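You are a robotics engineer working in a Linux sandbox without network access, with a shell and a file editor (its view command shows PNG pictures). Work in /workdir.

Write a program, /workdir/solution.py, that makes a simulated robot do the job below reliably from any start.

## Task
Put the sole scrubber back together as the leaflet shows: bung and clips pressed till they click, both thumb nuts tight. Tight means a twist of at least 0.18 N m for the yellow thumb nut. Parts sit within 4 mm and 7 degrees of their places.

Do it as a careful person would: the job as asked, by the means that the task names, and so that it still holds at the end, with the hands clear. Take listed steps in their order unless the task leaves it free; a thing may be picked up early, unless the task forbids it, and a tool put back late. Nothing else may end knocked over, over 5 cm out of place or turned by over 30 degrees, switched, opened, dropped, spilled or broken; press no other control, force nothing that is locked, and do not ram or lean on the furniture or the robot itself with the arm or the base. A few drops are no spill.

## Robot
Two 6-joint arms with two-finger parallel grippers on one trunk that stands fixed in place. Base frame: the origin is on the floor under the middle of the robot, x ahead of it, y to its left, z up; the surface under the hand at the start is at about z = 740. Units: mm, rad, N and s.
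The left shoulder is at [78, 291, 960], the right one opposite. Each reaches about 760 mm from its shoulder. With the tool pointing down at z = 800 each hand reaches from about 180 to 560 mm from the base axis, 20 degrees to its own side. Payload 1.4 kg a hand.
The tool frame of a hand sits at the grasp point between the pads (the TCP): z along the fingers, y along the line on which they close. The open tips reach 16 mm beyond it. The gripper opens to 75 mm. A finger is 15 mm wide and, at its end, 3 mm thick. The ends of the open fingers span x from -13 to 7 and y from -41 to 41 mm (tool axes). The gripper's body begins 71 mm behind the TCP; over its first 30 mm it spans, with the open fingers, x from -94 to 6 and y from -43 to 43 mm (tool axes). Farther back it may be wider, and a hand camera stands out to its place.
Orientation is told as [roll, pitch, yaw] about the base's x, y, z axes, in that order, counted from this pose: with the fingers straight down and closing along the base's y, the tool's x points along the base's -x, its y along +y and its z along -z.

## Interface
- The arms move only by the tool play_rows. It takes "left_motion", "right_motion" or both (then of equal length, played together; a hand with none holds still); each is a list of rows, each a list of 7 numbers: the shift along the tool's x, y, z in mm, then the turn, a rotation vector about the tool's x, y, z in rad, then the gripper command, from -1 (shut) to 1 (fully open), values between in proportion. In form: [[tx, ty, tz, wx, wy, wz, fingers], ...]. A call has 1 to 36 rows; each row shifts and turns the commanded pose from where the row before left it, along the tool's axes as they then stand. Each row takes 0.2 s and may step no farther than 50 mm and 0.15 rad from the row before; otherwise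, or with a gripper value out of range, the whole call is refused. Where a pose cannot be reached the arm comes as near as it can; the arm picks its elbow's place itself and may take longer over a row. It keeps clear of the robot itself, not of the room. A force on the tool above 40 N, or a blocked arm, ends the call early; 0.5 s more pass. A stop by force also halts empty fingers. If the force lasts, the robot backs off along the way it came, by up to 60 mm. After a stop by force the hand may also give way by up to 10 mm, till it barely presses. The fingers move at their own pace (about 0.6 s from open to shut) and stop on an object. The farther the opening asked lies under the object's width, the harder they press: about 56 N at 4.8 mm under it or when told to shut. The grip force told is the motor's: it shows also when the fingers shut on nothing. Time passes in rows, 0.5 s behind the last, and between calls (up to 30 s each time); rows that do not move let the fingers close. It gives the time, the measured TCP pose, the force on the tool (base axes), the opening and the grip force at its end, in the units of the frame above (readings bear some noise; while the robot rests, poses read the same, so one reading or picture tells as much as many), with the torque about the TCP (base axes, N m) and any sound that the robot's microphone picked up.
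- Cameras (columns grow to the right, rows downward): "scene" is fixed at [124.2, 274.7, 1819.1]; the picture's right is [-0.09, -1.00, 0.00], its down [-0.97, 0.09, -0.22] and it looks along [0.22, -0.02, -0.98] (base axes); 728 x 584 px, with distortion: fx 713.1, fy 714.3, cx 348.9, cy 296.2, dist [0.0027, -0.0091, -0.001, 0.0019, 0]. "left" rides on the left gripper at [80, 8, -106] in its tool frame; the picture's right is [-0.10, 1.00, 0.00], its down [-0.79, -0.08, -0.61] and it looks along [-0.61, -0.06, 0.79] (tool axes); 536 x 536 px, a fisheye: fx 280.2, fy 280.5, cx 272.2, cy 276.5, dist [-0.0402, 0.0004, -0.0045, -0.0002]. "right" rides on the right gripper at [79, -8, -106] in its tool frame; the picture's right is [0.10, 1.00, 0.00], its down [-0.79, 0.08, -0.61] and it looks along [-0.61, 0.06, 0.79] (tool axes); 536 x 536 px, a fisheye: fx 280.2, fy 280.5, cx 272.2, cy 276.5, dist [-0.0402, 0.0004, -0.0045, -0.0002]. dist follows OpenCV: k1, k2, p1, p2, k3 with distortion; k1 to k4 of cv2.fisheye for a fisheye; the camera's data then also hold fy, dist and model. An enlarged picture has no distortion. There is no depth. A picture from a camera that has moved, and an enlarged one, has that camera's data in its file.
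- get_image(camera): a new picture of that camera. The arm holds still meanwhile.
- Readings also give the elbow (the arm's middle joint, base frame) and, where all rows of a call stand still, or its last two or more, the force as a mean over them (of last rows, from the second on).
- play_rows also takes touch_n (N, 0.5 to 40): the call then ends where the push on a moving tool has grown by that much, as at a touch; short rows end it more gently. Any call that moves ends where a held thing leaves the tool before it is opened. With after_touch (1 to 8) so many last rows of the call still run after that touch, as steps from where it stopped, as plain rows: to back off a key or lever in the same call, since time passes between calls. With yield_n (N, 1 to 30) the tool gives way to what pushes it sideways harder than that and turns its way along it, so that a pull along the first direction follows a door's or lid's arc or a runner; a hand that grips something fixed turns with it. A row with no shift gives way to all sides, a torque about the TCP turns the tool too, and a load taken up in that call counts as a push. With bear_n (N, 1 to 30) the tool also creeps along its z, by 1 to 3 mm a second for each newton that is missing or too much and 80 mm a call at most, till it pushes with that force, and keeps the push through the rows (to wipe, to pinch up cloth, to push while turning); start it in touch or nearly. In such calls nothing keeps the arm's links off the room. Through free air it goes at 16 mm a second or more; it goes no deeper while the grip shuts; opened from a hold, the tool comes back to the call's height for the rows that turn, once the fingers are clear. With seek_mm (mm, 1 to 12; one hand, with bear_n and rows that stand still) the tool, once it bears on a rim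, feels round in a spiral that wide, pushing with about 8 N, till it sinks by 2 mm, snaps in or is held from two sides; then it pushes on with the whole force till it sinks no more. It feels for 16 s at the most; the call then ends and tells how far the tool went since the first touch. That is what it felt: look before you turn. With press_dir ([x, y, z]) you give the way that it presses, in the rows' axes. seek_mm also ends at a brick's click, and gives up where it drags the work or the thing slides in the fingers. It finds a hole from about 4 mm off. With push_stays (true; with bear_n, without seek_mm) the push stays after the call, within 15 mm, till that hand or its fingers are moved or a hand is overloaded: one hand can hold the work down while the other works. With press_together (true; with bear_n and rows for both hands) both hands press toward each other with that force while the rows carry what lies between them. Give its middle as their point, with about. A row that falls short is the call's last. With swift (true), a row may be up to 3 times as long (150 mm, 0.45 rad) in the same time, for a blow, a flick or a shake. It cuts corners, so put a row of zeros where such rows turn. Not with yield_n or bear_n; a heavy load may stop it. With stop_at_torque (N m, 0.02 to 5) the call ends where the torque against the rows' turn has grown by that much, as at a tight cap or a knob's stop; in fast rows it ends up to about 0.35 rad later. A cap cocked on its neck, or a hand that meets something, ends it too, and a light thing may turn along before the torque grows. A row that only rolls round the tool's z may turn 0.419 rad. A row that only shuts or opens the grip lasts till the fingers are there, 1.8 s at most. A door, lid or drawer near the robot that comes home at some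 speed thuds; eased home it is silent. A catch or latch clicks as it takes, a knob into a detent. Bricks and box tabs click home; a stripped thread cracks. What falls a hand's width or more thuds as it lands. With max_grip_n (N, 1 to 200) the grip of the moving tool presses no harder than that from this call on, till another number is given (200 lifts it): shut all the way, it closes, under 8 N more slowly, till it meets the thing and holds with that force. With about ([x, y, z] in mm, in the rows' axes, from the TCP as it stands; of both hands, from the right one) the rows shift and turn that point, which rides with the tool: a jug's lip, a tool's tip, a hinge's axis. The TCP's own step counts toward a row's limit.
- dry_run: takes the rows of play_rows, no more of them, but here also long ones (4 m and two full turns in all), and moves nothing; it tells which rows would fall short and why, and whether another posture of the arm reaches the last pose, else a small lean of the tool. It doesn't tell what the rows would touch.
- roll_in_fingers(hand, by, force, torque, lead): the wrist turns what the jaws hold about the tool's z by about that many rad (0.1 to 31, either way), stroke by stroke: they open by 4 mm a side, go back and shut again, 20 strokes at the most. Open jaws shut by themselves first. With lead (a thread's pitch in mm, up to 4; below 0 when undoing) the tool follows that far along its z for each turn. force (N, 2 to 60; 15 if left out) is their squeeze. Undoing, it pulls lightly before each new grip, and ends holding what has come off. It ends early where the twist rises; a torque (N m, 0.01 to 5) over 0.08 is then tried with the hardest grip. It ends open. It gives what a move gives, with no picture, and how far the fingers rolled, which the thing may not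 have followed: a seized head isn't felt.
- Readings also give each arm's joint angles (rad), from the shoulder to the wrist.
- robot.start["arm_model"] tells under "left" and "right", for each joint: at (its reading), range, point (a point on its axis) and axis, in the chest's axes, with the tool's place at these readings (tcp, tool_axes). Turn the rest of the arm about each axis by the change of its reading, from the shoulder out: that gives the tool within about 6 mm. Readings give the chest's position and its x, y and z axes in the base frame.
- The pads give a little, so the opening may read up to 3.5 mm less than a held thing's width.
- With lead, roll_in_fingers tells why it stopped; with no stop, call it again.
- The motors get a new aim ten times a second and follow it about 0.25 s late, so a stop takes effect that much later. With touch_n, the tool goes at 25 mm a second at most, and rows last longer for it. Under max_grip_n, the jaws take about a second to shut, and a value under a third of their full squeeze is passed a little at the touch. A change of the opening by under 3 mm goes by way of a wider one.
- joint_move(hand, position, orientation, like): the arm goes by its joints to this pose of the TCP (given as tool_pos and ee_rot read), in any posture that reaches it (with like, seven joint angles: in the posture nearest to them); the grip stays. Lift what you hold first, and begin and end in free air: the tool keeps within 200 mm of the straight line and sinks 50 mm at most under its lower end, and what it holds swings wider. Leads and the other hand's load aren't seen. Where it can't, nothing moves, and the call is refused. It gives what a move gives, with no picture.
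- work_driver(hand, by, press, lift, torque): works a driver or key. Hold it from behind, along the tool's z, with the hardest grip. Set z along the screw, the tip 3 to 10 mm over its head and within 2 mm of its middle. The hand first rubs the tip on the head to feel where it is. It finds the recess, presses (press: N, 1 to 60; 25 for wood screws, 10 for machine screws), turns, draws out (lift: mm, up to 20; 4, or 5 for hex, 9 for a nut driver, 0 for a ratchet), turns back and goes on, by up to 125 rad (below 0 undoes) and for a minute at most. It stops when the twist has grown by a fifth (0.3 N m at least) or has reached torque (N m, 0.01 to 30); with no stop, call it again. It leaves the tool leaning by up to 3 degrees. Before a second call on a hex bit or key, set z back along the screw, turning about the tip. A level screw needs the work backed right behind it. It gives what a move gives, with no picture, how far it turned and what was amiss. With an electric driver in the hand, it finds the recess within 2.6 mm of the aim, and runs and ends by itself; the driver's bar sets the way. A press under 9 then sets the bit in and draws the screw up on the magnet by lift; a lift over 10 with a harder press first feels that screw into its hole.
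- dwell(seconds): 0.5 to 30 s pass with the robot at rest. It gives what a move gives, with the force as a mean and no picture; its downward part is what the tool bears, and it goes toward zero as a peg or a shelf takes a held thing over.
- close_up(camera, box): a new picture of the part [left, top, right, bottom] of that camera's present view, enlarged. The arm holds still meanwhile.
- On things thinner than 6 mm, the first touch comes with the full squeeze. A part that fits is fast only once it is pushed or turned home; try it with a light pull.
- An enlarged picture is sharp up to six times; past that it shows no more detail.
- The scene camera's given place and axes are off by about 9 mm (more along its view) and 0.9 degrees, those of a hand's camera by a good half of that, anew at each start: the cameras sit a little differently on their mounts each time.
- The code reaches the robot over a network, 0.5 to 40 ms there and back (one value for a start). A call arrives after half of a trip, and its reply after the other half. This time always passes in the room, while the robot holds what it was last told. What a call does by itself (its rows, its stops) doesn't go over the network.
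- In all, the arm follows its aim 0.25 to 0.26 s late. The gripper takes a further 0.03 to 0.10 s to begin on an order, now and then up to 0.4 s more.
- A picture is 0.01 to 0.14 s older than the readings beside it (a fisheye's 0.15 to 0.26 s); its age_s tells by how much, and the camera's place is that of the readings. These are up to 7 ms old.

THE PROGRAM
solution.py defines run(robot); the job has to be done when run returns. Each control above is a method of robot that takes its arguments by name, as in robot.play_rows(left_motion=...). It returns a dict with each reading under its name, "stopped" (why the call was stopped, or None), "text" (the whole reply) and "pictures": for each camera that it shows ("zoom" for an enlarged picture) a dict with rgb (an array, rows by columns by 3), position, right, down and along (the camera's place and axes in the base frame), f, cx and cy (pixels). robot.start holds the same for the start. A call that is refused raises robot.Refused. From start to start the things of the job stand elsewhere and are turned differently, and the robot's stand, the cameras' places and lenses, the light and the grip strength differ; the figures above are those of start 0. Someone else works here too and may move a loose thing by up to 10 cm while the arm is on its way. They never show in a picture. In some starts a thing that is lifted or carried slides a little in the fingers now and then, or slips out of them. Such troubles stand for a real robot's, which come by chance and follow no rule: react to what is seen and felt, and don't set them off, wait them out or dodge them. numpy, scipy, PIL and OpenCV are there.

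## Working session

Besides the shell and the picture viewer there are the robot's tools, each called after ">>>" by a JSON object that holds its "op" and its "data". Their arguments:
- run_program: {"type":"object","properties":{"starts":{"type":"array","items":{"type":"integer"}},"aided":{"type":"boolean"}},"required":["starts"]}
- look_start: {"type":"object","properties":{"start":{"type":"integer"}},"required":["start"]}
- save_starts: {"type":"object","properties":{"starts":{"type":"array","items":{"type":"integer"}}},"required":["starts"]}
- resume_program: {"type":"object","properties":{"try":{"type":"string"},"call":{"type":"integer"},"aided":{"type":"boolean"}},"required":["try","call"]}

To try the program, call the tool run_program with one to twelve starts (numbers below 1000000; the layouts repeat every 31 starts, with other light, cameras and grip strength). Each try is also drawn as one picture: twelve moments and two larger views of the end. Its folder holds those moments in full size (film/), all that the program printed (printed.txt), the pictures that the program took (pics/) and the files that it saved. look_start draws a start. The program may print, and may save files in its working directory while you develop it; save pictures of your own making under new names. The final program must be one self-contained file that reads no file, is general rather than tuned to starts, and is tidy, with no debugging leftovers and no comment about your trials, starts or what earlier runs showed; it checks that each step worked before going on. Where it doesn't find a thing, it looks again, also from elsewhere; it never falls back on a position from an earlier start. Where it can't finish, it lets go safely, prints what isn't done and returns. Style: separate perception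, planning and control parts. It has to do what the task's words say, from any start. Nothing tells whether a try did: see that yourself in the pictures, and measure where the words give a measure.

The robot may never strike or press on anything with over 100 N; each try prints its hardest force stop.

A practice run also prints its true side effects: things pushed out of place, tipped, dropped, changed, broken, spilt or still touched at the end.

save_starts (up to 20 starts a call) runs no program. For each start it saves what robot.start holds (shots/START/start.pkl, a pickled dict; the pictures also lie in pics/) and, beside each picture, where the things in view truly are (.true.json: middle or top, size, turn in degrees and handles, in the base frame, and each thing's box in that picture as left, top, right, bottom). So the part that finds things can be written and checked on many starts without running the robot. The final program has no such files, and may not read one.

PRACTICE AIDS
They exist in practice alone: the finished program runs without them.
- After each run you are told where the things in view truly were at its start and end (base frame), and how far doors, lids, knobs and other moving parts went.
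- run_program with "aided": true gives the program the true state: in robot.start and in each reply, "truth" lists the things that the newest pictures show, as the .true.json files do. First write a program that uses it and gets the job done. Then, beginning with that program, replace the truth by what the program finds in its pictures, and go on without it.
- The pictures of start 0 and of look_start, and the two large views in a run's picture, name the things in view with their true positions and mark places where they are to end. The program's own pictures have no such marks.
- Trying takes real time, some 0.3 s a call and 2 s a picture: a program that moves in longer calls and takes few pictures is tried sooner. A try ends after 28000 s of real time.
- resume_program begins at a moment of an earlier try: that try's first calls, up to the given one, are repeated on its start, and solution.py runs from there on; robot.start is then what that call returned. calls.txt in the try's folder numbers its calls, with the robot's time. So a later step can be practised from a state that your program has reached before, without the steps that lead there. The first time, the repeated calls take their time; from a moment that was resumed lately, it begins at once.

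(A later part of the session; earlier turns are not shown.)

```bash
cd /workdir && cat src/e_track.py src/g_calib.py
```

```text
# =============================================================================
# Perception: fitting shapes to pictures
# =============================================================================


def white_of(rgb):
    """The colour that plain light grey has in a picture."""
    pixels = rgb[::4, ::4].reshape(-1, 3).astype(np.float32)
    high = pixels.max(axis=1)
    grey = (high - pixels.min(axis=1) < 0.22 * high) & (high > np.percentile(high, 55)) & (high < 250)
    return np.median(pixels[grey], axis=0) if grey.sum() > 50 else np.full(3, 150, np.float32)


def sample(image, pixels):
    flat = np.asarray(pixels, np.float32).reshape(-1, 2)
    values = ndimage.map_coordinates(image, flat[:, ::-1].T, order=1, mode="nearest")
    return values.reshape(np.shape(pixels)[:-1])


class Shot:
    """A placed view with the screens, as (solids, pose) pairs, that may hide things in it."""

    CELL = 4

    def __init__(self, view, white, screens=()):
        self.view, self.white, self.screens = view, white, list(screens)
        self.images, self.depth = {}, None

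    @property
    def eye(self):
        return self.view.pose.p

    def behind(self, screens):
        """The same picture with further screens."""
        other = Shot(self.view, self.white, self.screens + list(screens))
        other.images = self.images
        return other

    def image(self, colour, blur=0.0, evened=False):
        """How strongly each pixel shows a colour, 1 being its usual strength; `evened` makes shadows count less."""
        if "tones" not in self.images:
            hue, saturation, value = cv2.split(cv2.cvtColor(self.view.rgb / self.white, cv2.COLOR_RGB2HSV))
            self.images["tones"] = hue, saturation * value, (self.view.rgb / self.white).mean(axis=2)
        if (colour, blur, evened) not in self.images:
            hue, chroma, brightness = self.images["tones"]
            if blur:
                image = cv2.GaussianBlur(np.clip(self.image(colour), 0, 1), (0, 0), blur)
            elif evened:
                image = 1.7 * self.image(colour) / (self.image(colour) + 0.7)
            elif colour.hue is None:
                image = np.clip(1 - (brightness + colour.width * chroma) / colour.strength, 0, 1)
            else:
                apart = np.abs(hue - colour.hue)
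                image = np.clip(3 - 2 * np.minimum(apart, 360 - apart) / colour.width, 0, 1) * chroma / colour.strength
            self.images[colour, blur, evened] = image.astype(np.float32)
        return self.images[colour, blur, evened]

    def channels(self):
        """Red, green and blue, evened so that steps in the shadow count as well."""
        if "channels" not in self.images:
            self.images["channels"] = cv2.split(np.log(self.view.rgb / self.white + np.float32(0.35)))
        return self.images["channels"]

    def headings(self, colour):
        """At each pixel, the squared normal of the edge there as a complex number; small away from a colour's edges."""
        if ("headings", colour) not in self.images:
            slopes = np.array([[ndimage.gaussian_filter(channel, 1.2, order) for order in ((0, 1), (1, 0))]
                               for channel in self.channels()])
            slopes = slopes[:, 0] + 1j * slopes[:, 1]
            heading, energy = (ndimage.gaussian_filter(image.sum(axis=0), 1.2) for image in (slopes ** 2, np.abs(slopes) ** 2))
            beside = np.clip(ndimage.maximum_filter(self.image(colour, 1), 9) / 0.25, 0.2, 1)
            self.images["headings", colour] = beside * heading / (energy + 0.015 ** 2)
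        return self.images["headings", colour]

    def scale(self, point):
        """Pixels per millimetre at a point."""
        pixels = self.view.project(point + np.vstack([np.zeros(3), self.view.pose.R.T[:2]]))
        return np.linalg.norm(pixels[1:] - pixels[0], axis=1).mean()

    def reach(self, rays, swell):
        reach = np.full(len(rays), np.inf)
        for solids, pose in self.screens:
            reach = np.minimum(reach, cast(solids, pose.inv()(self.eye), rays @ pose.R, swell)[0])
        return reach

    def hides(self, points, swell=1.5):
        return self.reach(unit(points - self.eye), swell) < np.linalg.norm(points - self.eye, axis=1) - swell

    def look_up(self, image, points):
        """An image's values at many points, and which of them are in sight."""
        if self.depth is None:
            columns, rows = (np.arange(0, size, self.CELL) + self.CELL / 2 for size in self.view.size)
            rays = self.view.rays_of(grid(columns, rows)) @ self.view.pose.R.T
            self.depth = self.reach(rays, 1.0).reshape(len(columns), len(rows))
        local = self.view.pose.inv()(points)
        pixels = self.view.pixels_of(local)
        seen = self.view.inside(pixels) & (local[..., 2] > 0)
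        column, row = np.moveaxis(np.round(pixels * seen[..., None]).astype(int), -1, 0)
        seen &= np.linalg.norm(local, axis=-1) < self.depth[column // self.CELL, row // self.CELL] + 8
        return image[row, column], seen

    def flattened(self, image, plane, half, step):
        """An image laid onto the x-y plane of a pose, with where it is in sight and the points that it stands for."""
        ticks = both_ways(half, step)
        points = plane(grid(ticks, ticks, [0])).reshape(len(ticks), len(ticks), 3)
        values, seen = self.look_up(image, points)
        return values * seen, seen, points


class Matches:
    """Points of a shape, each tied along a direction in the picture to the pixel where it was found."""

    def __init__(self, view, points, found, normals, weights, expected, ragged=False):
        self.view, self.points, self.found, self.normals = view, points, found, normals
        self.weights, self.expected, self.ragged = weights, expected, ragged

    def misfit(self, pose, swell=0.0):
        """How far each point is off, if ragged outlines seem wider than the shape's by `swell`."""
        return np.sum((self.view.project(pose(self.points)) - self.found) * self.normals, axis=1) - swell * self.ragged


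class Shape:
    """Solids that show one colour, whose edges may be clearer in another.

    If they are `glossy`, either of two faces can be the brighter one, and a face may mirror another colour.
    """

    def __init__(self, colour, solids, glossy=False, edge_colour=None):
        self.colour, self.solids, self.glossy, self.edge_colour = colour, solids, glossy, edge_colour or colour
        corners = np.vstack([solid.corners for solid in solids])
        self.low, self.high = corners.min(axis=0), corners.max(axis=0)
        self.middle, self.size = (self.low + self.high) / 2, (self.high - self.low).max()
        self.ragged = any(solid.fuzz for solid in solids)

    def stain(self, shot):
        """An image in which the shape makes a bright patch."""
        return shot.image(self.colour, 1)

    def probes(self, eye, count):
        """Points on and round the shape, as seen from an eye, with the shades expected there in each way that it may look."""
        rim = 0.2 * np.median(self.high - self.low)
        aims = np.random.default_rng(0).uniform(self.low - rim, self.high + rim, (count, 3))
        rays = unit(aims - eye)
        reach, shade = cast(self.solids, eye, rays)
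        nearest = min(np.linalg.norm(self.middle - eye) - 0.3 * self.size, reach.min())
        points = eye + rays * np.where(np.isfinite(reach), reach, nearest)[:, None]
        return points[np.isfinite(shade)], shade[None, np.isfinite(shade)]

    def nearby(self, shot, poses, reach):
        """The likeliest of some poses, when each may shift by up to `reach` mm along the camera's three axes."""
        pace = self.size / 40 if self.ragged else 2.5 / shot.scale(poses[0].p)
        axes = np.vstack([shot.view.pose.R.T[:2], unit(poses[0](self.middle) - shot.eye)])
        shifts = grid(*map(both_ways, reach, (pace, pace, 3.5))) @ axes
        if self.ragged:
            return search([shot], self, poses, shifts, 800)[0]
        best = poses[0], -1.0
        for pose in poses:
            points, _, _, normals, _, length, *_ = (values[::2] for values in self.edges(shot, pose))
            pixels = shot.view.project(pose(points) + shifts[:, None]).round().astype(int)
            column, row = np.moveaxis(np.clip(pixels, 0, np.subtract(shot.view.size, 1)), -1, 0)
            scores = (shot.headings(self.colour)[row, column] @ (length * (normals @ (1, -1j)) ** 2)).real / (length.sum() + 20)
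            if scores.max() > best[1]:
                best = pose.shifted(shifts[scores.argmax()]), scores.max()
        return best[0]

    def edges(self, shot, pose):
        """The pieces of edge in sight.

        Gives their points, pixels, tangents, normals toward the stronger shade, steps in shade, lengths and
        raggedness in pixels, and whether the step may also go the other way.
        """
        view = shot.view
        eye, scale = pose.inv()(shot.eye), shot.scale(pose(self.middle))
        outlines = [solid.outline(eye, np.clip(5 / scale, 0.8, 5)) for solid in self.solids]
        points, along, length = (np.concatenate(column) for column in zip(*outlines))
        grain = np.repeat([max(solid.fuzz * scale, 1) for solid in self.solids], [len(piece[0]) for piece in outlines])
        across = unit(np.cross(unit(points - eye), along) + 1e-9)
        reach, shade = cast(self.solids, eye, unit(np.vstack([points + 0.25 * across, points - 0.25 * across]) - eye))
        step = np.nan_to_num(np.subtract(*shade.reshape(2, -1)))
        either_way = self.glossy & (shade.reshape(2, -1).min(axis=0) > 0.5)
        pixels = view.project(pose(points))
        keep = reach.reshape(2, -1).max(axis=0) > np.linalg.norm(points - eye, axis=1) - 1.5
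        keep &= (np.abs(step) > 0.25) & view.inside(pixels, 3)
        keep[keep] = ~shot.hides(pose(points[keep]))
        tangents = view.project(pose(points + along)) - pixels
        stretch = np.linalg.norm(tangents, axis=1) + 1e-9
        tangents /= stretch[:, None]
        normals = tangents[:, ::-1] * (1, -1)
        normals *= np.sign(np.sum((view.project(pose(points + across)) - pixels) * normals, axis=1) * step)[:, None]
        return [values[keep] for values in (points, pixels, tangents, normals, np.abs(step), length * stretch, grain, either_way)]

    def match(self, shot, pose, radius):
        """Ties each piece of visible edge to the nearest fitting step in the picture."""
        points, pixels, tangents, normals, step, length, grain, either_way = self.edges(shot, pose)
        by_any_colour = self.glossy and radius < 5 and not self.ragged
        images = shot.channels() if by_any_colour else [shot.image(self.edge_colour, evened=self.glossy)]
        along, across = tangents * grain[:, None], normals * grain[:, None]
        offsets, slopes = nearest_steps(images, pixels, along, across, radius, either_way | by_any_colour)
        expected = step * np.minimum(length / 4, 1.0) / np.sqrt(grain)
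        weights = expected * np.clip(slopes / (0.12 * step) - 0.25, 0, 1)
        found = pixels + offsets[:, None] * across
        return Matches(shot.view, points, found, normals / grain[:, None], weights, expected, grain > 1)


class Labelled(Shape):
    """A round glossy shape with a pale label between two heights, on half of its girth and facing any way."""

    def __init__(self, colour, solids, heights):
        super().__init__(colour, solids, True)
        self.heights = heights

    def probes(self, eye, count):
        points, (shade,) = super().probes(eye, count)
        in_band = (shade > 0) & (points[:, 2] > self.heights[0]) & (points[:, 2] < self.heights[1])
        bare = ring_points(1, 0, count=12) @ points.T > 2
        return points, np.where(in_band, bare, shade > 0.5).astype(float)


class Dots(Shape):
    """A plate with dark dots on its top face."""

    def __init__(self, colour, solids, dots, radius):
        super().__init__(colour, solids)
        self.dots, self.radius = dots, radius
        self.window = grid(both_ways(2 * radius, 0.5), both_ways(2 * radius, 0.5), [0])
        self.window = self.window[np.linalg.norm(self.window, axis=1) < 1.8 * radius]

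    def stain(self, shot):
        specks = cv2.morphologyEx(shot.image(self.colour), cv2.MORPH_TOPHAT, np.ones((6, 6), np.uint8))
        return np.clip(specks / 0.04 - 1, 0, 2) * (shot.image(self.colour, 3) < 0.6)

    def nearby(self, shot, poses, reach):
        found = [self.search(shot, pose, 0.6 * self.size + max(reach), both_ways(0.04, 0.04), 1.0) for pose in poses]
        return max(found, key=score_of)[0]

    def match(self, shot, pose, radius):
        """Ties each visible dot to the middle of the dark spot beside it."""
        view, image = shot.view, shot.image(self.colour)
        dots = self.dots[view.inside(view.project(pose(self.dots)), 8)]
        dots = dots[~shot.hides(pose(dots), self.radius + 1)]
        spots, off_middle = dots.copy(), np.linalg.norm(self.window, axis=1) / self.radius
        for _ in range(3):
            dark = sample(image, view.project(pose(spots[:, None] + self.window)))
            plate = np.median(dark[:, off_middle > 1.3], axis=1)
            contrast = np.percentile(dark, 88, axis=1) - plate
            mass = np.clip((dark - plate[:, None]) / (contrast[:, None] + 1e-3) - 0.3, 0, 0.4) + 1e-6
            spots += mass @ self.window / mass.sum(axis=1, keepdims=True)
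        roundness = mass[:, off_middle < 0.8].mean(axis=1) - mass[:, off_middle > 1.3].mean(axis=1)
        weights = np.clip(contrast / 0.06 - 0.5, 0, 1) * np.clip(roundness / 0.1 - 2, 0, 1)
        return Matches(view, np.repeat(dots, 2, axis=0), np.repeat(view.project(pose(spots)), 2, axis=0),
                       np.tile(np.eye(2), (len(dots), 1)), np.repeat(2 * weights, 2), np.full(2 * len(dots), 2.0))

    def search(self, shot, plane, half, yaws, step):
        """The best match of the dots on the plane of a pose, among turns about its z, and its likeness."""
        level = self.dots[0, 2]
        dark, seen, points = shot.flattened(shot.image(self.colour), plane @ upright(0, 0, level), half, step)
        dark = cv2.GaussianBlur(dark.astype(np.float32), (0, 0), 1.0 / step)
        disc = cv2.getStructuringElement(cv2.MORPH_ELLIPSE, (2 * round(1.7 * self.radius / step) + 1,) * 2)
        spots = np.minimum(cv2.morphologyEx(dark, cv2.MORPH_TOPHAT, disc), 0.2) * cv2.erode(seen.astype(np.uint8), disc)
        reach = round(0.55 * self.size / step)
        rough = np.random.default_rng(0).normal(0, 0.02, spots.shape).astype(np.float32)
        best = plane, -1.0
        for yaw in yaws:
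            stamp = np.zeros((2 * reach + 1,) * 2, np.float32)
            for x, y, _ in self.dots @ turn_z(yaw).T / step + reach:
                cv2.circle(stamp, (round(16 * y), round(16 * x)), round(16 * self.radius / step), 1.0, -1, shift=4)
            _, score, _, (column, row) = cv2.minMaxLoc(cv2.matchTemplate(spots + rough, stamp, cv2.TM_CCOEFF_NORMED))
            if score > best[1]:
                best = Pose(plane.R @ turn_z(yaw), points[row + reach, column + reach]) @ upright(0, 0, -level), score
        return best


def nearest_steps(images, pixels, tangents, normals, radius, either_way):
    """How far along each normal some images rise (or, `either_way`, change) most steeply nearby, and how steeply."""
    offsets = both_ways(radius + 2, 0.5)
    lines = pixels[:, None] + offsets[:, None] * normals[:, None]
    profiles = [sum(sample(image, lines + k * tangents[:, None]) for k in both_ways(1.4, 0.7)) / 5 for image in images]
    slopes = ndimage.gaussian_filter1d(profiles, 1.6, axis=2, order=1, mode="nearest") * 2
    slope = np.where(either_way[:, None], np.linalg.norm(slopes, axis=0), slopes[0])
    peaks = np.zeros_like(slope)
    peaks[:, 1:-1] = slope[:, 1:-1] * ((slope[:, 1:-1] >= slope[:, :-2]) & (slope[:, 1:-1] > slope[:, 2:]))
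    best = np.clip(np.argmax(peaks * np.exp(-0.5 * (offsets / (0.8 * radius)) ** 2), axis=1), 1, len(offsets) - 2)
    rows = np.arange(len(best))
    before, peak, after = (slope[rows, best + k] for k in (-1, 0, 1))
    shift = np.clip(0.5 * (before - after) / np.minimum(before - 2 * peak + after, -1e-9), -1, 1)
    return offsets[best] + 0.5 * shift, peaks[rows, best]


@dataclass
class Fit:
    """A pose, the share of the shape's edges that were found there, their amount, and the pose's covariance."""
    pose: Pose
    share: float
    amount: float
    covariance: np.ndarray


def spread_of(angles, lengths, axes=np.eye(3)):
    """The covariance of a pose that may be off by so much about and along some axes."""
    both = np.kron(np.eye(2), axes)
    return both @ np.diag(np.square([*np.broadcast_to(angles, 3), *np.broadcast_to(lengths, 3)])) @ both.T


def fit_shape(shot, shape, guess, spread, radii, start=None):
    """Refines a shape's pose; `spread` is the guess's covariance in the shape's axes, `radii` are in pixels."""
    trust = block_diag(np.linalg.inv(spread), 2.0)
    change = np.append((guess.inv() @ (start or guess)).twist, 0.0)
    steps = np.diag([1e-4] * 3 + [1e-2] * 4)

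    def misfit(change):
        return matches.misfit(guess.nudged(change[:6]), change[6])

    for radius in radii:
        matches = shape.match(shot, guess.nudged(change[:6]), radius)
        if matches.weights.sum() < 3:
            return Fit(guess.nudged(change[:6]), 0.0, 0.0, spread)
        error = misfit(change)
        slopes = np.stack([(misfit(change + step) - error) / step.max() for step in steps], 1)
        move = np.zeros(7)
        for scale in np.geomspace(radius / 2, max(radius / 8, 0.45), 5):
            firm = matches.weights / (1 + ((error + slopes @ move) / scale) ** 2) ** 2 / (3 * scale) ** 2
            sure = (slopes.T * firm) @ slopes + trust
            move = -np.linalg.solve(sure, (slopes.T * firm) @ error + trust @ change)
        change = change + move
    amount = matches.weights[np.abs(misfit(change)) < max(1.2, radii[-1] / 2.5)].sum()
    DEV["swell"] = change[6]  #DEV
    return Fit(guess.nudged(change[:6]), amount / matches.expected.sum(), amount, np.linalg.inv(sure)[:6, :6])


def likeness(shot, shape, points, shades):
    """Correlation of the picture with the best of the expected shades for stacks of probes, less where they are hidden."""
    blur = np.clip(round(0.02 * shape.size * shot.scale(points.reshape(-1, 3).mean(axis=0))), 1, 3)
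    values, seen = shot.look_up(shot.image(shape.colour, blur), points)
    share = seen / (seen.sum(axis=-1, keepdims=True) + 1e-6)
    values = values - np.sum(share * values, axis=-1, keepdims=True)
    scatter = np.sum(share * values ** 2, axis=-1, keepdims=True) + 0.006
    scatter = scatter * (share @ shades.T ** 2 - (share @ shades.T) ** 2 + 0.003)
    return np.max(share * values @ shades.T / np.sqrt(scatter), axis=-1) * np.minimum(seen.mean(axis=-1) / 0.6, 1) ** 0.5


def score_of(found):
    return found[1]


def search(shots, shape, poses, shifts, count=300):
    """The most likely among some poses, each moved by some shifts, and its likeness."""
    best = poses[0], -1.0
    for pose in poses:
        scores = np.zeros(len(shifts))
        for shot in shots:
            points, shades = shape.probes(pose.inv()(shot.eye), count)
            scores += likeness(shot, shape, pose(points) + shifts[:, None], shades) / len(shots)
        if scores.max() > best[1]:
            best = pose.shifted(shifts[scores.argmax()]), scores.max()
    return best


def level_shifts(reach, step):
    return grid(both_ways(reach, step), both_ways(reach, step), [0])


def search_round_eye(shot, shape, guess, reach):
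    """The most likely among turns of a guess round the camera, by up to `reach` rad, and its likeness."""
    points, shades = shape.probes(guess.inv()(shot.eye), 900)
    spokes, best = guess(points) - shot.eye, np.zeros(3)
    for ticks in (both_ways(reach, reach / 4), both_ways(reach / 6, reach / 12)):
        turns = best + grid(ticks, ticks, ticks)
        turned = spokes @ np.swapaxes(Rotation.from_rotvec(turns).as_matrix(), 1, 2)
        scores = likeness(shot, shape, shot.eye + turned, shades)
        best = turns[scores.argmax()]
    return guess.turned(best, shot.eye), scores.max()


# =============================================================================
# Perception: where the hands and cameras truly are
# =============================================================================


def read_pose(reply, hand):
    return Pose(Rotation.from_euler("xyz", reply[hand + "_ee_rot"]).as_matrix() @ TOOL_DOWN, reply[hand + "_tool_pos"])


@dataclass
class Capture:
    """A hand camera's picture with the arm's joints and opening at that moment."""
    hand: str
    joints: np.ndarray
    opening: float
    picture: dict
    white: np.ndarray


def wrist_sag(joints):
    """How far the wrist's joints give under the gripper's weight."""
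    sag = np.zeros_like(joints)
    sag[..., 3] = 0.0165 * np.sin(joints[..., 1:4].sum(axis=-1))
    sag[..., 4] = 0.0107 * np.cos(joints[..., 4])
    return sag


class Calibration:
    """A Kalman filter for the scrubber's place (x, y, z, yaw) and for each arm's joint, foot and camera errors."""

    JOINT_ERRORS = {"left": slice(4, 10), "right": slice(18, 24)}
    FOOT_ERRORS = {"left": slice(10, 12), "right": slice(24, 26)}
    CAMERA_ERRORS = {"left": slice(12, 18), "right": slice(26, 32)}
    CAMERA_SPREAD = spread_of(0.009, 7.0)
    STEPS = np.eye(32) * 1e-4

    def __init__(self, start):
        self.arms = {hand: Kinematics(start, hand) for hand in HANDS}
        self.mounts = {hand: read_pose(start, hand).inv() @ View(start["pictures"][hand]).pose for hand in HANDS}
        self.state = np.zeros(32)
        self.state[2] = TABLE_HEIGHT - TABLE
        self.covariance = np.diag(np.square([50, 50, 4, 0.1] + ([0.03] * 6 + [0.014] * 2 + [0] * 6) * 2))
        for hand in HANDS:
            self.covariance[self.CAMERA_ERRORS[hand], self.CAMERA_ERRORS[hand]] = self.CAMERA_SPREAD

    def stand(self, hand=None, state=None):
        """The robot's base frame in the work frame, as it leans for one of the arms."""
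        state = self.state if state is None else state
        lean = Pose().turned((*state[self.FOOT_ERRORS[hand]], 0), self.arms[hand].foot) if hand else Pose()
        return upright(*state[:4]).inv() @ lean

    def tool(self, hand, joints, state=None):
        errors = (self.state if state is None else state)[self.JOINT_ERRORS[hand]] + wrist_sag(joints)
        return self.stand(hand, state) @ self.arms[hand].tool_at(joints + errors)

    def camera(self, hand, joints, state=None):
        error = (self.state if state is None else state)[self.CAMERA_ERRORS[hand]]
        return self.tool(hand, joints, state) @ Pose().nudged(error).inv() @ self.mounts[hand]

    def solve(self, hand, tools):
        """The joint readings that truly give these tool poses, and the slack in mm that is left at each."""
        stand, arm = self.stand(hand).inv(), self.arms[hand]
        joints, reach = arm.solve(stand.R @ np.array([tool.R for tool in tools]), stand([tool.p for tool in tools]))
        joints = joints - self.state[self.JOINT_ERRORS[hand]]
        joints = joints - wrist_sag(joints)
        return joints, np.minimum(reach, arm.room(joints))

    def shot(self, capture):
        view = View(capture.picture)
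        view.pose = self.camera(capture.hand, capture.joints)
        return Shot(view, capture.white, [(gripper_solids(capture.opening), self.tool(capture.hand, capture.joints)),
                                          (TRUNK, self.stand())])

    def moved(self, hand, travel):
        """The joints' errors change a little with the way that they travel."""
        errors = self.JOINT_ERRORS[hand]
        self.covariance[errors, errors] += np.diag(np.minimum(travel / 0.5, 1) * 0.0035 ** 2)

    def set_camera(self, hand, fingers):
        """Takes the camera's error from a fit of the fingers in the tool's frame."""
        errors = self.CAMERA_ERRORS[hand]
        self.state[errors] = fingers.pose.twist
        self.covariance[errors, errors] = fingers.covariance + spread_of(0.002, 0.5)

    def set_scrubber(self, pose):
        """Moves the work frame to a first guess of the scrubber's pose."""
        placed = self.stand().inv() @ pose
        self.state[[0, 1, 3]] = *placed.p[:2], placed.yaw

    def observe(self, capture, scrubber):
        """Learns from a fit of the scrubber in a capture's shot, unless it disagrees with all that is known."""
        in_camera = self.camera(capture.hand, capture.joints).inv() @ scrubber.pose

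        def misfit(state):
            return (self.camera(capture.hand, capture.joints, state) @ in_camera).twist

        noise, state = scrubber.covariance + spread_of(0.0012, 0.2), self.state
        for _ in range(3):
            error = misfit(state)
            slopes = np.stack([(misfit(state + step) - error) / 1e-4 for step in self.STEPS], 1)
            error += slopes @ (self.state - state)
            doubt = np.linalg.inv(slopes @ self.covariance @ slopes.T + noise)
            gain = self.covariance @ slopes.T @ doubt
            state = self.state - gain @ error
        self.last = misfit(self.state), error @ doubt @ error  #DEV
        if error @ doubt @ error > 80:
            return False
        self.state, self.covariance = state, self.covariance - gain @ slopes @ self.covariance
        self.covariance = (self.covariance + self.covariance.T) / 2
        return True

    def doubt(self, capture):
        """By how many rad the scrubber may lie off its expected place in a capture."""
        camera = self.camera(capture.hand, capture.joints)
        slopes = np.stack([(camera @ self.camera(capture.hand, capture.joints, self.state + step).inv()).twist / 1e-4
                           for step in self.STEPS], 1)
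        spread = np.diag(slopes @ self.covariance @ slopes.T)
        return math.sqrt(spread[:3].sum() / 4 + spread[3:].sum() / (camera.p @ camera.p))


def fit_fingers(calibration, captures):
    """Fits the open fingers in the tool's frame, on what stays dark through several captures."""
    view = View(captures[0].picture)
    view.pose = calibration.mounts[captures[0].hand]
    light = np.max([capture.picture["rgb"] / capture.white for capture in captures], axis=0)
    view.rgb = np.clip(light * 200, 0, 255).astype(np.uint8)
    shot = Shot(view, np.full(3, 200, np.float32))
    fingers = Shape(DARK, finger_solids(WIDE_OPEN) + palm_solids(WIDE_OPEN)[:3])
    shifts = grid(both_ways(9, 1.5), both_ways(9, 1.5), both_ways(18, 2)) @ view.pose.R.T
    start, _ = search([shot], fingers, [Pose()], shifts, 1500)
    return fit_shape(shot, fingers, Pose(), Calibration.CAMERA_SPREAD, (8, 6, 4, 3, 3), start)
```

```bash
cd /workdir && cat src/h_find.py
```

```text
# =============================================================================
# Perception: finding things
# =============================================================================

SURE = 0.95


@dataclass(eq=False)
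class Thing:
    """Something that was seen, and how well it matched its kind."""
    kind: Kind
    pose: Pose
    score: float

    @property
    def middle(self):
        return self.pose(self.kind.middle)


class Plan:
    """A patch of a surface as a grid of points, onto which the images of several shots are laid."""

    def __init__(self, shots, x, y, step, lay):
        self.shots, self.step = shots, step
        columns, rows = np.arange(*x, step), np.arange(*y, step)
        self.points = lay(grid(columns, rows, [0]).reshape(len(columns), len(rows), 3))

    def blend(self, image_of):
        """The mean of the shots' images, the near and steep ones counting most, and where any shows the ground."""
        total, weight = np.zeros(self.points.shape[:2], np.float32), np.zeros(self.points.shape[:2], np.float32)
        for shot in self.shots:
            values, seen = shot.look_up(image_of(shot), self.points)
            worth = seen * view_worth(shot, self.points)
            total, weight = total + worth * values, weight + worth
        return total / (weight + 1e-6), weight > 0.01

    def peaks(self, shape, size, count):
        """Places where a shape's stain stands out in a patch of about that size, the clearest first."""
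        values, seen = self.blend(shape.stain)
        inner, outer, cover = (cv2.GaussianBlur(np.float32(image), (0, 0), share * size / self.step)
                               for image, share in ((values, 0.3), (values, 0.8), (seen, 0.8)))
        standout = (inner - outer / np.maximum(cover, 0.3)) * seen
        tops = np.nonzero((standout == ndimage.maximum_filter(standout, round(size / self.step))) & (standout > 0.06))
        return self.points[tops][np.argsort(-standout[tops])[:count]]


def view_worth(shot, points):
    """How well a shot would show things at some points: the nearer and the steeper, the better."""
    offset = shot.eye - points
    distance = np.linalg.norm(offset, axis=-1)
    return np.minimum(shot.view.focal[0] / distance, 1.5) ** 2 * (offset[..., 2] / distance) ** 2


def find_scrubber(shot):
    """A first guess of the scrubber's pose, with its studs away from the origin, and its likeness."""
    best = Pose(), -1.0
    for x, y, _ in Plan([shot], (100, 1000), (-900, 900), 20, upright(0, 0, -15)).peaks(SCRUBBER, 220, 2):
        poses = [upright(x, y, 0, math.atan2(y, x) - math.pi / 2 + yaw) for yaw in both_ways(1.4, 0.14)]
        pose, _ = search([shot], SCRUBBER, poses, level_shifts(72, 12), 400)
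        found = search([shot], SCRUBBER, [pose.turned(UP * yaw) for yaw in both_ways(0.1, 0.05)], level_shifts(12, 4), 900)
        best = max(best, found, key=score_of)
    return best


def fit_scrubber(shot, doubt, lean=0.06):
    """Fits the scrubber, which may lie `doubt` rad off its place as the camera sees it."""
    start, radii = Pose(), (10, 6, 4, 3)
    if doubt > 0.015:
        start, radii = search_round_eye(shot, SCRUBBER, start, min(2.5 * doubt, 0.16))[0], (16, 10, 6, 4, 3)
    return fit_shape(shot, SCRUBBER, start, spread_of((lean, lean, 0.06), 15.0), radii)


def find_leaflet(shots):
    """The leaflet's pose behind the scrubber, and its likeness."""
    step, half = 5, 600
    sheet = Plan([], (-210, 211), (0, 298), step, Pose()).points
    stamp = np.float32(sum(ink * np.all(np.abs(sheet[..., :2] - (x, y)) < (w, h), axis=-1) for x, y, w, h, ink in DRAWINGS))

    def match(plane):
        dark, seen = Plan(shots, (-half, half), (0, 298), step, plane @ SHEET).blend(lambda shot: shot.image(DULL))
        ink = cv2.morphologyEx(np.float32(np.where(seen, dark, 1)), cv2.MORPH_TOPHAT, np.ones((15, 15), np.uint8)) * seen
        scores = cv2.matchTemplate(np.minimum(ink, 0.3), stamp, cv2.TM_CCOEFF_NORMED)[:, 0]
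        return plane @ upright(scores.argmax() * step - half + 210, 0, 0), scores.max()

    pose, _ = max((match(upright(-150, y, TABLE)) for y in range(60, 220, 10)), key=score_of)
    planes = [pose @ upright(0, y, 0, yaw) for y, yaw in grid(both_ways(8, 4), both_ways(0.09, 0.03))]
    return max(map(match, planes), key=score_of)


def find_board(plan):
    """The draining board's solids: the wooden patch nearest to the scrubber, made whole where the roller hides it."""
    wooden, blue = (plan.blend(lambda shot: shot.image(colour, 1))[0] > least for colour, least in ((WOOD, 0.45), (BLUE, 0.25)))
    wooden, blue = (ndimage.binary_opening(mask, iterations=2) for mask in (wooden, blue))
    labels, count = ndimage.label(ndimage.binary_dilation(wooden | blue, iterations=2))
    patches = [plan.points[wooden & (labels == label)] for label in range(1, count + 1)]
    patches = [patch for patch in patches if len(patch) * plan.step ** 2 > 5000]
    if not patches:
        return []
    patch = min(patches, key=lambda patch: np.linalg.norm(patch.mean(axis=0)))
    middle, _, angle = cv2.minAreaRect(np.float32(patch[:, :2]))
    frame = upright(*middle, 0, math.radians(angle))
    wood, bristles = (frame.inv()(points)[:, :2] for points in (patch, plan.points[blue]))
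    within = np.all((bristles < wood.min(axis=0) + BOARD_SIZE) & (bristles > wood.max(axis=0) - BOARD_SIZE), axis=1)
    whole = np.vstack([wood, bristles[within]])
    spans = np.column_stack([whole.min(axis=0), whole.max(axis=0)]) + (-plan.step / 2, plan.step / 2)
    return [block(*spans, (TABLE, BOARD_TOP - 2)).placed(frame)]


def match_rest(shot, kind, rest, place, level, reach):
    """The likeliest pose for a thing that rests one way within reach of a place, and its likeness."""
    if isinstance(kind.shape, Dots):
        plane = upright(*place[:2], level)
        pose, _ = kind.shape.search(shot, plane, 0.6 * kind.shape.size + reach, np.arange(0, math.pi, 0.07), 1.5)
        pose, score = kind.shape.search(shot, pose, 0.6 * kind.shape.size, both_ways(0.05, 0.02), 1.0)
        return pose, min(score / 0.8, 1)
    on_end = abs(rest[2, 2]) > 0.5
    yaws = ROUND if not on_end else ROUND[:1] if kind.alike is ROUND else ROUND[:12]
    step = max(kind.shape.size / 16, reach / 5)

    def refined(poses, shifts):
        pose, _ = search([shot], kind.shape, poses, shifts, 300)
        poses = [pose.turned(UP * yaw, pose(kind.middle)) for yaw in (both_ways(0.17, 0.085) if len(yaws) > 1 else [0])]
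        return search([shot], kind.shape, poses, level_shifts(step, step / 3), 900)

    pose, score = refined([kind.resting(yaw @ rest, *place[:2], level) for yaw in yaws], level_shifts(reach, step))
    if on_end or score < 0.6:
        return pose, score
    along = np.outer(both_ways(0.45 * kind.shape.size, step / 2), pose.R[:, 2])
    both = (pose, score), refined([pose.turned(UP * math.pi, pose(kind.middle))], along)
    pose, _ = max(both, key=lambda found: found[1] + fit_resting(shot, kind, found[0]).share)
    return pose, max(map(score_of, both))


def identify(shots, kind, place, level, reach):
    """The likeliest way for a thing of a kind to rest within reach of a place, going by the best two of some shots."""
    best = None
    for rest in kind.rests:
        found = sorted((match_rest(shot, kind, rest, place, level, reach) for shot in shots), key=score_of, reverse=True)
        score = np.mean([score for _, score in found[:2]]) - 0.05 * (rest is not kind.rests[0])
        if best is None or score > best.score:
            best = Thing(kind, found[0][0], score)
        if best.score > 0.84 or best.score < 0.3 and kind is not BOTTLE:
            break
    return best


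def best_shots(shots, place, size, count):
    """The shots that show most of a thing of some size at a place, and show it best."""
    around = place + grid(*[(-size / 2, size / 2)] * 2, (0, size / 2))
    worth = [shot.look_up(shot.view.rgb, around)[1].mean() ** 3 * view_worth(shot, place) for shot in shots]
    return [shots[index] for index in np.argsort(worth)[::-1][:count] if worth[index] > 0.1 * max(worth)]


def share_of(fit):
    return fit.share


def fit_part(shot, kind, guess, tight, loose=None):
    """Fits a part near a guess, with the looser of two spreads only where that plainly does better."""
    start = kind.shape.nearby(shot, [guess], (5, 5, 3.5))
    fits = [fit_shape(shot, kind.shape, guess, spread, (9, 6, 4.5, 3.5, 3), start) for spread in (tight, loose) if spread is not None]
    return fits[-1] if fits[-1].share > fits[0].share + 0.05 else fits[0]


def fit_resting(shot, kind, guess):
    """Fits a part that rests on its level, or leans a little."""
    axes = guess.R.T
    return fit_part(shot, kind, guess, spread_of((0.004, 0.004, 0.15), (5, 5, 2.5), axes), spread_of(0.15, 6, axes))


def fit_any_rest(shot, thing, seen, level):
    """Fits a known thing that was just seen in a pose, in whichever way it rests on a level."""
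    kind, expected = thing.kind, thing.pose
    fits = [fit_resting(shot, kind, guess) for guess in (seen, expected)]
    if len(kind.rests) == 1:
        return max(fits, key=lambda fit: fit.share + 0.1 * (fit.pose.lean < 0.3))
    fits += [fit_resting(shot, kind, match_rest(shot, kind, rest, seen(kind.middle), level, 8)[0]) for rest in kind.rests]
    trust = 0.1 if thing.score < SURE else 0.3

    def merit(fit):
        looks = search([shot], kind.shape, [fit.pose], np.zeros((1, 3)), 1500)[1]
        looks += fit.share + 0.15 * fit.amount / max(other.amount + 1 for other in fits)
        off_level = abs(fit.pose(kind.corners)[:, 2].min() - level)
        as_before = abs(fit.pose.R[2] @ expected.R[2]) > 0.9 and abs(fit.pose.lean - expected.lean) < 0.4
        DEV["merits"].append((round(math.degrees(fit.pose.lean)), round(fit.share, 2), round(looks, 2), round(off_level, 1)))  #DEV
        return looks - 0.06 * np.clip(off_level - 2, 0, 6) + 0.08 * (fit.pose.lean < 0.4) + trust * as_before

    DEV["merits"] = []  #DEV
    return max(fits, key=merit)


def levelled(shot, kind, pose, level):
    """A fitted pose, slid along the line of sight onto its level if it was seen from too far to tell its depth."""
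    sight, rise = pose(kind.middle) - shot.eye, level - pose(kind.corners)[:, 2].min()
    return pose.shifted(sight * rise / sight[2]) if sight[2] < -190 and abs(rise) < 7 else pose


def fit_held(shot, kind, tool, grip):
    """Fits a part between the fingers, where it may have slid, jammed askew or tumbled; `grip` is its pose in the tool's frame."""
    guess, axes = tool @ grip, grip.R.T
    tight, loose = spread_of(0.005, (2, 1, 2), axes), spread_of((0.04, 0.15, 0.04), (4, 1, 4), axes)
    fit = fit_part(shot, kind, guess, tight, loose)
    if fit.share < 0.9:
        swung = [guess.turned(tool.R[:, 1] * angle, tool(PAD)) for angle in both_ways(0.6, 0.1)]
        slid = [kind.shape.nearby(shot, swung, (2, 16, 10.5)), *(guess.shifted(-UP * drop) for drop in (9, 17, 25))]
        other = max((fit_part(shot, kind, pose, loose) for pose in slid), key=share_of)
        fit = other if other.share > fit.share + 0.04 else fit
    if fit.share < 0.75 and len(kind.rests) > 1:
        middle, quarters = guess(kind.middle), (1, 3) if kind is BRUSH else (1, 2, 3)
        tumbled = [guess.turned(tool.R[:, 1] * count * math.pi / 2, middle) for count in quarters]
        others = [fit_part(shot, kind, kind.shape.nearby(shot, [pose], (2, 12, 10.5)), loose) for pose in tumbled]
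        others.append(fit_part(shot, kind, fit.pose, spread_of(0.15, 4)))
        DEV["tumbled"] = round(fit.share, 2), round(fit.amount), [(round(other.share, 2), round(other.amount)) for other in others]  #DEV
        others = [other for other in others if other.share > max(fit.share + 0.15, 0.6) and other.amount > fit.amount]
        fit = max(others, key=share_of, default=fit)
    return fit


def fit_seated(shot, kind, seat):
    """Fits a part that should sit in its seat."""
    return fit_part(shot, kind, seat, spread_of(0.01, 0.8), spread_of(0.15, 6))


class World:
    """What is known of the table: the leaflet, the board, the loose things and the parts that sit in their seats.

    It also keeps the things that a close look didn't bear out, the places that the first looks didn't show, and the
    tool poses that were tried in vain.
    """

    def __init__(self):
        self.leaflet = [([LEAFLET_BODY], upright(x, 100, TABLE)) for x in (-150, -350)]
        self.board, self.loose, self.doubted, self.seated, self.in_vain = [], [], [], [], []
        self.unseen = True

    def take_stock(self, shots):
        """Notes all that some shots show. Unless it is found, the leaflet is taken to be wherever it might stand."""
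        leaflet, score = find_leaflet([shot.behind([(SCRUBBER_BODY, Pose())]) for shot in shots])
        note("leaflet", leaflet.p, round(math.degrees(leaflet.yaw)), round(score, 2))  #DEV
        if score > 0.45:
            self.leaflet = [([LEAFLET_BODY], leaflet)]
        shots = [shot.behind(self.screens()) for shot in shots]
        self.board = find_board(self.plan(shots, BOARD_TOP - TABLE))
        for kind in STEPS:
            self.take_in(shots, kind)
        self.unseen = ~np.any([shows_well(shot.behind(self.bodies()), self.places()) for shot in shots], axis=0)

    def places(self):
        """A coarse grid of points just over the table and what is fixed on it."""
        return self.plan([], 4, 20.0).points

    def free_seats(self, kind):
        return [seat for seat in kind.seats if not any(taken is seat for _, taken in self.seated)]

    def credit(self, thing):
        """A thing's score, less for each time that a close look didn't find it there."""
        misses = [old for old in self.doubted if old.kind is thing.kind and old.pose.gap(thing.pose)[0] < 15]
        return thing.score - 0.15 * len(misses)

    def candidates(self, kind):
        """The loose things of a kind, the surest first."""
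        return sorted((thing for thing in self.loose if thing.kind is kind), key=lambda thing: -self.credit(thing))

    def lacks(self, kind):
        """Whether fewer things of a kind are surely known than are still needed."""
        return sum(self.credit(thing) > 0.7 for thing in self.candidates(kind)) < len(self.free_seats(kind))

    def level_at(self, places):
        """The height of what a thing would rest on at some places."""
        x, y = np.abs(places[..., 0]), places[..., 1]
        level = np.full(x.shape, TABLE)
        for board in self.board:
            level[board.depth(places * (1, 1, 0) + UP * (TABLE + 3)) < 0] = BOARD_TOP
        level[(x < 138) & (np.abs(y) < 88)] = 0
        level[(x < 56) & (np.abs(y - WELL_Y) < 39)] = -52 if self.free_seats(SIEVE) else -33
        return level

    def assembled(self):
        return [(kind.body, seat) for kind, seat in self.seated]

    def screens(self):
        return [(SCRUBBER_BODY, Pose()), *self.leaflet, *self.assembled()]

    def parts(self):
        """The loose things that are taken for the parts still needed."""
        return [thing for kind in STEPS for thing in self.candidates(kind)[:len(self.free_seats(kind))]]

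    def bodies(self, without=None):
        return [(thing.kind.body, thing.pose) for thing in self.parts() if thing is not without]

    def rid_of(self, thing):
        """The world as it would be with a loose thing gone."""
        world = copy.copy(self)
        world.loose = [other for other in self.loose if other is not thing]
        return world

    def obstacles(self, without=None):
        return [(self.board + WALL, Pose()), *self.screens(), *self.bodies(without)]

    def plan(self, shots, height, step=4.0):
        return Plan(shots, *TABLE_TOP, step, lambda places: places + UP * (self.level_at(places)[..., None] + height))

    def take_in(self, shots, kind):
        """Notes the things of a kind that some shots show, in place of those that were known there."""
        size = np.median(kind.shape.high - kind.shape.low)
        heights = (60, 20) if kind is BOTTLE else (kind.resting(np.eye(3), 0, 0, 3)(kind.middle)[2],)
        seen = []
        for place in np.vstack([self.plan(shots, height).peaks(kind.shape, size, len(kind.seats) + 3) for height in heights]):
            clearest = best_shots(shots, place, size, 3)
            if clearest:
                seen.append(identify(clearest, kind, place, self.level_at(place), 0.3 * kind.shape.size + 5))
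        self.loose = [thing for thing in self.loose
                      if thing.kind is not kind or not any(in_plain_sight(shot, thing) for shot in shots)]
        for thing in seen:
            self.note(thing)

    def note(self, new):
        """Keeps a thing, unless something that matches better stands in its place, or a seated part."""
        def near(middle):
            return np.linalg.norm((middle - new.middle)[:2]) < 0.5 * new.kind.shape.size + 5

        twins = [old for old in self.candidates(new.kind) if near(old.middle)]
        in_seat = any(near(seat.p) for kind, seat in self.seated if kind is new.kind)
        if new.score > 0.62 and on_table(new.middle) and not in_seat and all(new.score > old.score - 0.03 for old in twins):
            self.loose = [thing for thing in self.loose if thing not in twins] + [new]


def on_table(places, margin=0.0):
    low, high = np.transpose(TABLE_TOP)
    return np.all((places[..., :2] > low + margin) & (places[..., :2] < high - margin), axis=-1)


def shows_well(shot, places):
    return shot.look_up(shot.view.rgb, places)[1] & ~shot.hides(places.reshape(-1, 3)).reshape(places.shape[:-1]) & (view_worth(shot, places) > 0.3)


def in_plain_sight(shot, thing):
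    corners = thing.pose(thing.kind.corners[thing.kind.corners[:, 2] > thing.kind.middle[2]])
    seen = shot.view.inside(shot.view.project(corners), 25) & ~shot.hides(corners, 6.0)
    return seen.all() and view_worth(shot, thing.middle) > 0.4
```

```bash
cd /workdir && awk 'length>120{print FILENAME":"FNR": "length": "$0}' src/*.py | grep -v "#DEV$" | sed 's/^src\///' 
```

```text
0_head.py:1: 125: """Puts the sole scrubber back together in the leaflet's order: bung, sieve, roller, clips, side brushes, thumb nuts, bottle.
0_head.py:4: 122:             corrects the arms' joint offsets and the cameras' mounts, so everything is worked out in the scrubber's frame.
b_arm.py:73: 125:         """For a stack of joint angles, how far the hand is from the body and the joints from their stops (3 mm a degree)."""
c_solids.py:81: 122:     return Solid(np.vstack([ring_points(radius, z[0], centre), ring_points(top_radius or radius, z[1], centre)]), *shades)
e_track.py:72: 127:             heading, energy = (ndimage.gaussian_filter(image.sum(axis=0), 1.2) for image in (slopes ** 2, np.abs(slopes) ** 2))
e_track.py:142: 126:         """Points on and round the shape, as seen from an eye, with the shades expected there in each way that it may look."""
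e_track.py:163: 128:             scores = (shot.headings(self.colour)[row, column] @ (length * (normals @ (1, -1j)) ** 2)).real / (length.sum() + 20)
e_track.py:192: 130:         return [values[keep] for values in (points, pixels, tangents, normals, np.abs(step), length * stretch, grain, either_way)]
e_track.py:333: 123:     """Correlation of the picture with the best of the expected shades for stacks of probes, less where they are hidden."""
e_track.py:340: 121:     return np.max(share * values @ shades.T / np.sqrt(scatter), axis=-1) * np.minimum(seen.mean(axis=-1) / 0.6, 1) ** 0.5
f_models.py:47: 121:     return [Solid([(x, side * (opening / 2 + y), z) for z, back, *faces in pair for x in (7, back) for y in faces], 1, 1)
f_models.py:61: 130: LEFT_CAMERA = [block(*[(-12, 12)] * 3).placed(Pose(turn((0, -0.66, 0)), (88, 8, -118))), block((-15, 80), (-7, 13), (-128, -112))]
f_models.py:172: 121:     solids = [drum(11, (6.8, 20.8), 1, 0.6), drum(11, (20.8, 22), 1, 0.7, top_radius=9.7), drum(6.5, (0, 6.8), 0.6, 0.6)]
f_models.py:174: 155:                 holds=(Hold(0, 22, (0, 0), (8, 21), 11),), seats=(upright(0, WELL_Y, -59),), entry=7, inside=12, play=(1, 1), forces=(26, 32), clicks=True)
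f_models.py:181: 141:                 holds=(Hold(math.pi / 2, 6, (-11, 11), (3, 15), 5),), seats=(upright(0, WELL_Y, -35),), entry=35, inside=29, play=(2.5, 2.5))
f_models.py:188: 131:     return Kind("roller brush", Shape(BLUE, solids, True), [shaft(23, (-50.5, 50.5)), shaft(4, (-74.5, 74.5))], alike, [np.eye(3)],
f_models.py:189: 168:                 holds=(Hold(0, 47, (-40, 40), (0, 0), -8), Hold(0, 8, (54, 70), (0, 0), cost=0.5)), seats=(upright(0, WELL_Y, 8),), entry=14, inside=8, play=(1.5, 1.8))
f_models.py:195: 125:     return Kind("axle clip", Shape(ORANGE, [rounded(*bridge, 1.25, 1, 0.8), *legs], True), [block(*bridge), *legs], TWO_WAYS,
f_models.py:198: 142:                 seats=(upright(-66, WELL_Y, 0), upright(66, WELL_Y, 0)), entry=18, inside=11, play=(3, 0.9), forces=(12, 24, 32), clicks=True)
f_models.py:206: 148:                 holds=(Hold(0, 55, (0, 0), (12, 45), 28), Hold(0, 55, (0, 0), (12, 45), 14, 0.1)), seats=tuple(upright(*stud, 4) for stud in STUDS),
f_models.py:213: 148:                 holds=(Hold(0, 30, (0, 0), (6, 15), 4.5),), seats=tuple(upright(*stud, 66) for stud in STUDS), entry=6, inside=3.5, play=(0.8, 0.8))
f_models.py:220: 150:                 [np.eye(3), ON_SIDE], holds=(Hold(0, 34, (0, 0), (15, 56), 38), Hold(0, 22.5, (0, 0), (71, 84), 70, 0.3)), seats=(upright(*RING, 0),),
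h_find.py:62: 123:         found = search([shot], SCRUBBER, [pose.turned(UP * yaw) for yaw in both_ways(0.1, 0.05)], level_shifts(12, 4), 900)
h_find.py:79: 124:     stamp = np.float32(sum(ink * np.all(np.abs(sheet[..., :2] - (x, y)) < (w, h), axis=-1) for x, y, w, h, ink in DRAWINGS))
h_find.py:83: 121:         ink = cv2.morphologyEx(np.float32(np.where(seen, dark, 1)), cv2.MORPH_TOPHAT, np.ones((15, 15), np.uint8)) * seen
h_find.py:94: 128:     wooden, blue = (plan.blend(lambda shot: shot.image(colour, 1))[0] > least for colour, least in ((WOOD, 0.45), (BLUE, 0.25)))
h_find.py:140: 121:         found = sorted((match_rest(shot, kind, rest, place, level, reach) for shot in shots), key=score_of, reverse=True)
h_find.py:163: 134:     fits = [fit_shape(shot, kind.shape, guess, spread, (9, 6, 4.5, 3.5, 3), start) for spread in (tight, loose) if spread is not None]
h_find.py:179: 122:     fits += [fit_resting(shot, kind, match_rest(shot, kind, rest, seen(kind.middle), level, 8)[0]) for rest in kind.rests]
h_find.py:201: 131:     """Fits a part between the fingers, where it may have slid, jammed askew or tumbled; `grip` is its pose in the tool's frame."""
h_find.py:310: 126:         for place in np.vstack([self.plan(shots, height).peaks(kind.shape, size, len(kind.seats) + 3) for height in heights]):
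h_find.py:326: 124:         if new.score > 0.62 and on_table(new.middle) and not in_seat and all(new.score > old.score - 0.03 for old in twins):
h_find.py:336: 148:     return shot.look_up(shot.view.rgb, places)[1] & ~shot.hides(places.reshape(-1, 3)).reshape(places.shape[:-1]) & (view_worth(shot, places) > 0.3)
p_plan.py:79: 121:         """The part as this grasp would take it from a pose, with the tips kept off the ground; None if that can't be."""
p_plan.py:113: 129:     """A move that takes a thing. One that is `askew` has a hold instead of a grasp, and the fingers turn the thing into line."""
p_plan.py:163: 125:     rows = np.array([[(x, side * (opening / 2 + y), z) for side in (-1, 1) for x in (7, (7 + back) / 2, back) for y in faces]
p_plan.py:265: 138:             gaps = np.array([(np.linalg.norm(chain[0].p - tried.p) / 50, np.linalg.norm(chain[0].R - tried.R) / 0.3) for chain in chains])
p_plan.py:318: 126:             costs += 4 / (np.take(openings, settings[:, 7].astype(int)) - hold.width - 2 * np.abs(settings[:, 5])).clip(1, 20)
p_plan.py:321: 130:             return self.thinned_costs(around, hand, R, p, costs, lambda index: pick_of(Pose(R[index], p[index]), settings[index]))
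p_plan.py:324: 121:                   (hold.across[0] - 8, hold.across[1] + 8, 2), (-6, 6, 1.5), (hold.height[0] - 4, hold.height[1] + 8, 2),
p_plan.py:392: 131:         room = np.array([self.distance(skin + share * shifts[:, None], 8, -np.inf).min(axis=1) for share in np.linspace(0, 1, 17)])
p_plan.py:397: 121:         """How far from an easy grip a thing would be after each of some shifts; inf where it is blocked or no nearer."""
p_plan.py:419: 130:                 way_out = [*np.linspace(0, shift + SHOVE_GAP * ways[index], 6)[1:], shift, shift + slant * 15, shift + slant * 35]
p_plan.py:428: 124:         bounds = [(-math.pi, math.pi, 0.1), (-1.1, 1.1, 0.07), (-1.2, 1.2, 0.07), (0, len(SHOVERS) - 0.01, 0.3), (-7, 7, 1),
p_plan.py:478: 122:             picks = filter(None, (planner.best_pick(other, grasp) for grasp in grasps_of(kind, kind.tumbled(other.pose))))
p_plan.py:482: 127:                 _, index, pose = planner.best_stopover([(pick.cost, pick.held) for pick in picks], self.world.free_seats(kind))
p_plan.py:488: 125:         """What it costs, for each of the LANDING_LEANS, to set a held part down so that it falls into each of some poses."""
p_plan.py:489: 124:         return np.array([6 * lean + self.lowering_costs(held, [held.leaning(pose, lean) for pose in poses], STOPOVER_HEIGHT)
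p_plan.py:499: 132:         options = [(grasp.cost + min(self.best_place(grasp.held(), seat)[1] for seat in seats), grasp) for grasp in grasps_of(kind)]
p_plan.py:504: 126:             grips.append([(cost, held) for grasp in grasps for flip in TWO_WAYS if (held := grasp.taking(rest @ Pose(flip)))])
p_plan.py:525: 123:                 up = up.min() if kind.alike is ROUND and abs(rest[2, 2]) > 0.5 else np.minimum(up, np.roll(up, len(ROUND)))
p_plan.py:562: 122:                 best = min(best, (cost, grasp.hand, (2 * tools)[first:first + count]), key=cost_of) if count > 4 else best
p_plan.py:578: 125:         """The cost and the tool pose for a camera to look down on a target and see some points, unlike some earlier eyes."""
p_plan.py:600: 121:         """How likely a missing thing is at each of some places: most where it was last seen or nothing was ever seen."""
p_plan.py:603: 123:         chance = (1 + 5.0 * self.world.unseen) * np.clip((780 - remote) / 100, 0, 1) * np.exp(-(places[..., 0] / 400) ** 2)
p_plan.py:621: 127:             clear = self.clearance(hand, [self.calibration.tool(hand, angles) for angles in joints], joints, opening, load, 14)
p_plan.py:647: 126:             pulls = [tool.shifted(UP * (height - tool.p[2]) + inward * pull) for pull in (0, 25, 50, 90, 140, 200, -50, -100)]
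r_control.py:59: 123:         start, goal = self.command, self.kinematics.tool_at(np.clip(joints, *(self.kinematics.limits + (0.004, -0.004)).T))
r_control.py:127: 122:         count = next(n for n in ramp if np.minimum(np.minimum(ramp[:n], ramp[:n][::-1]) / 3, 1).sum() * pace >= marks[-1])
r_control.py:186: 123:         self.play(self.rows_along([self.joints] * math.ceil(joint_gap(self.bend, bend) / 15 + 0.01), bend) + self.still(1))
s_survey.py:88: 122:         used = fit.share > 0.6 and fit.amount > (15 if fit.share > 0.8 else 40) and self.calibration.observe(capture, fit)
t_handle.py:44: 123:         """Looks at a thing and takes a hand up to it; gives the thing and the move as they are now, or None for either."""
t_handle.py:102: 128:             pose = min((thing.pose @ Pose(R) for R in thing.kind.alike), key=lambda lying: lying.gap(pose)[1]).toward(pose, 0.3)
t_handle.py:150: 125:         arm, mouth, half = self.arms[held.hand], aim.shifted(UP * held.kind.entry), held.kind.corners.max(axis=0) * (1, 1, 0)
t_handle.py:177: 124:         """Feels for a seat's opening and takes a part home; notes where it landed in vain, and tells whether it is home."""
t_handle.py:208: 122:         """Sets a held part down on the table, to rest in a given pose if the grip allows that or else in the best one."""
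```

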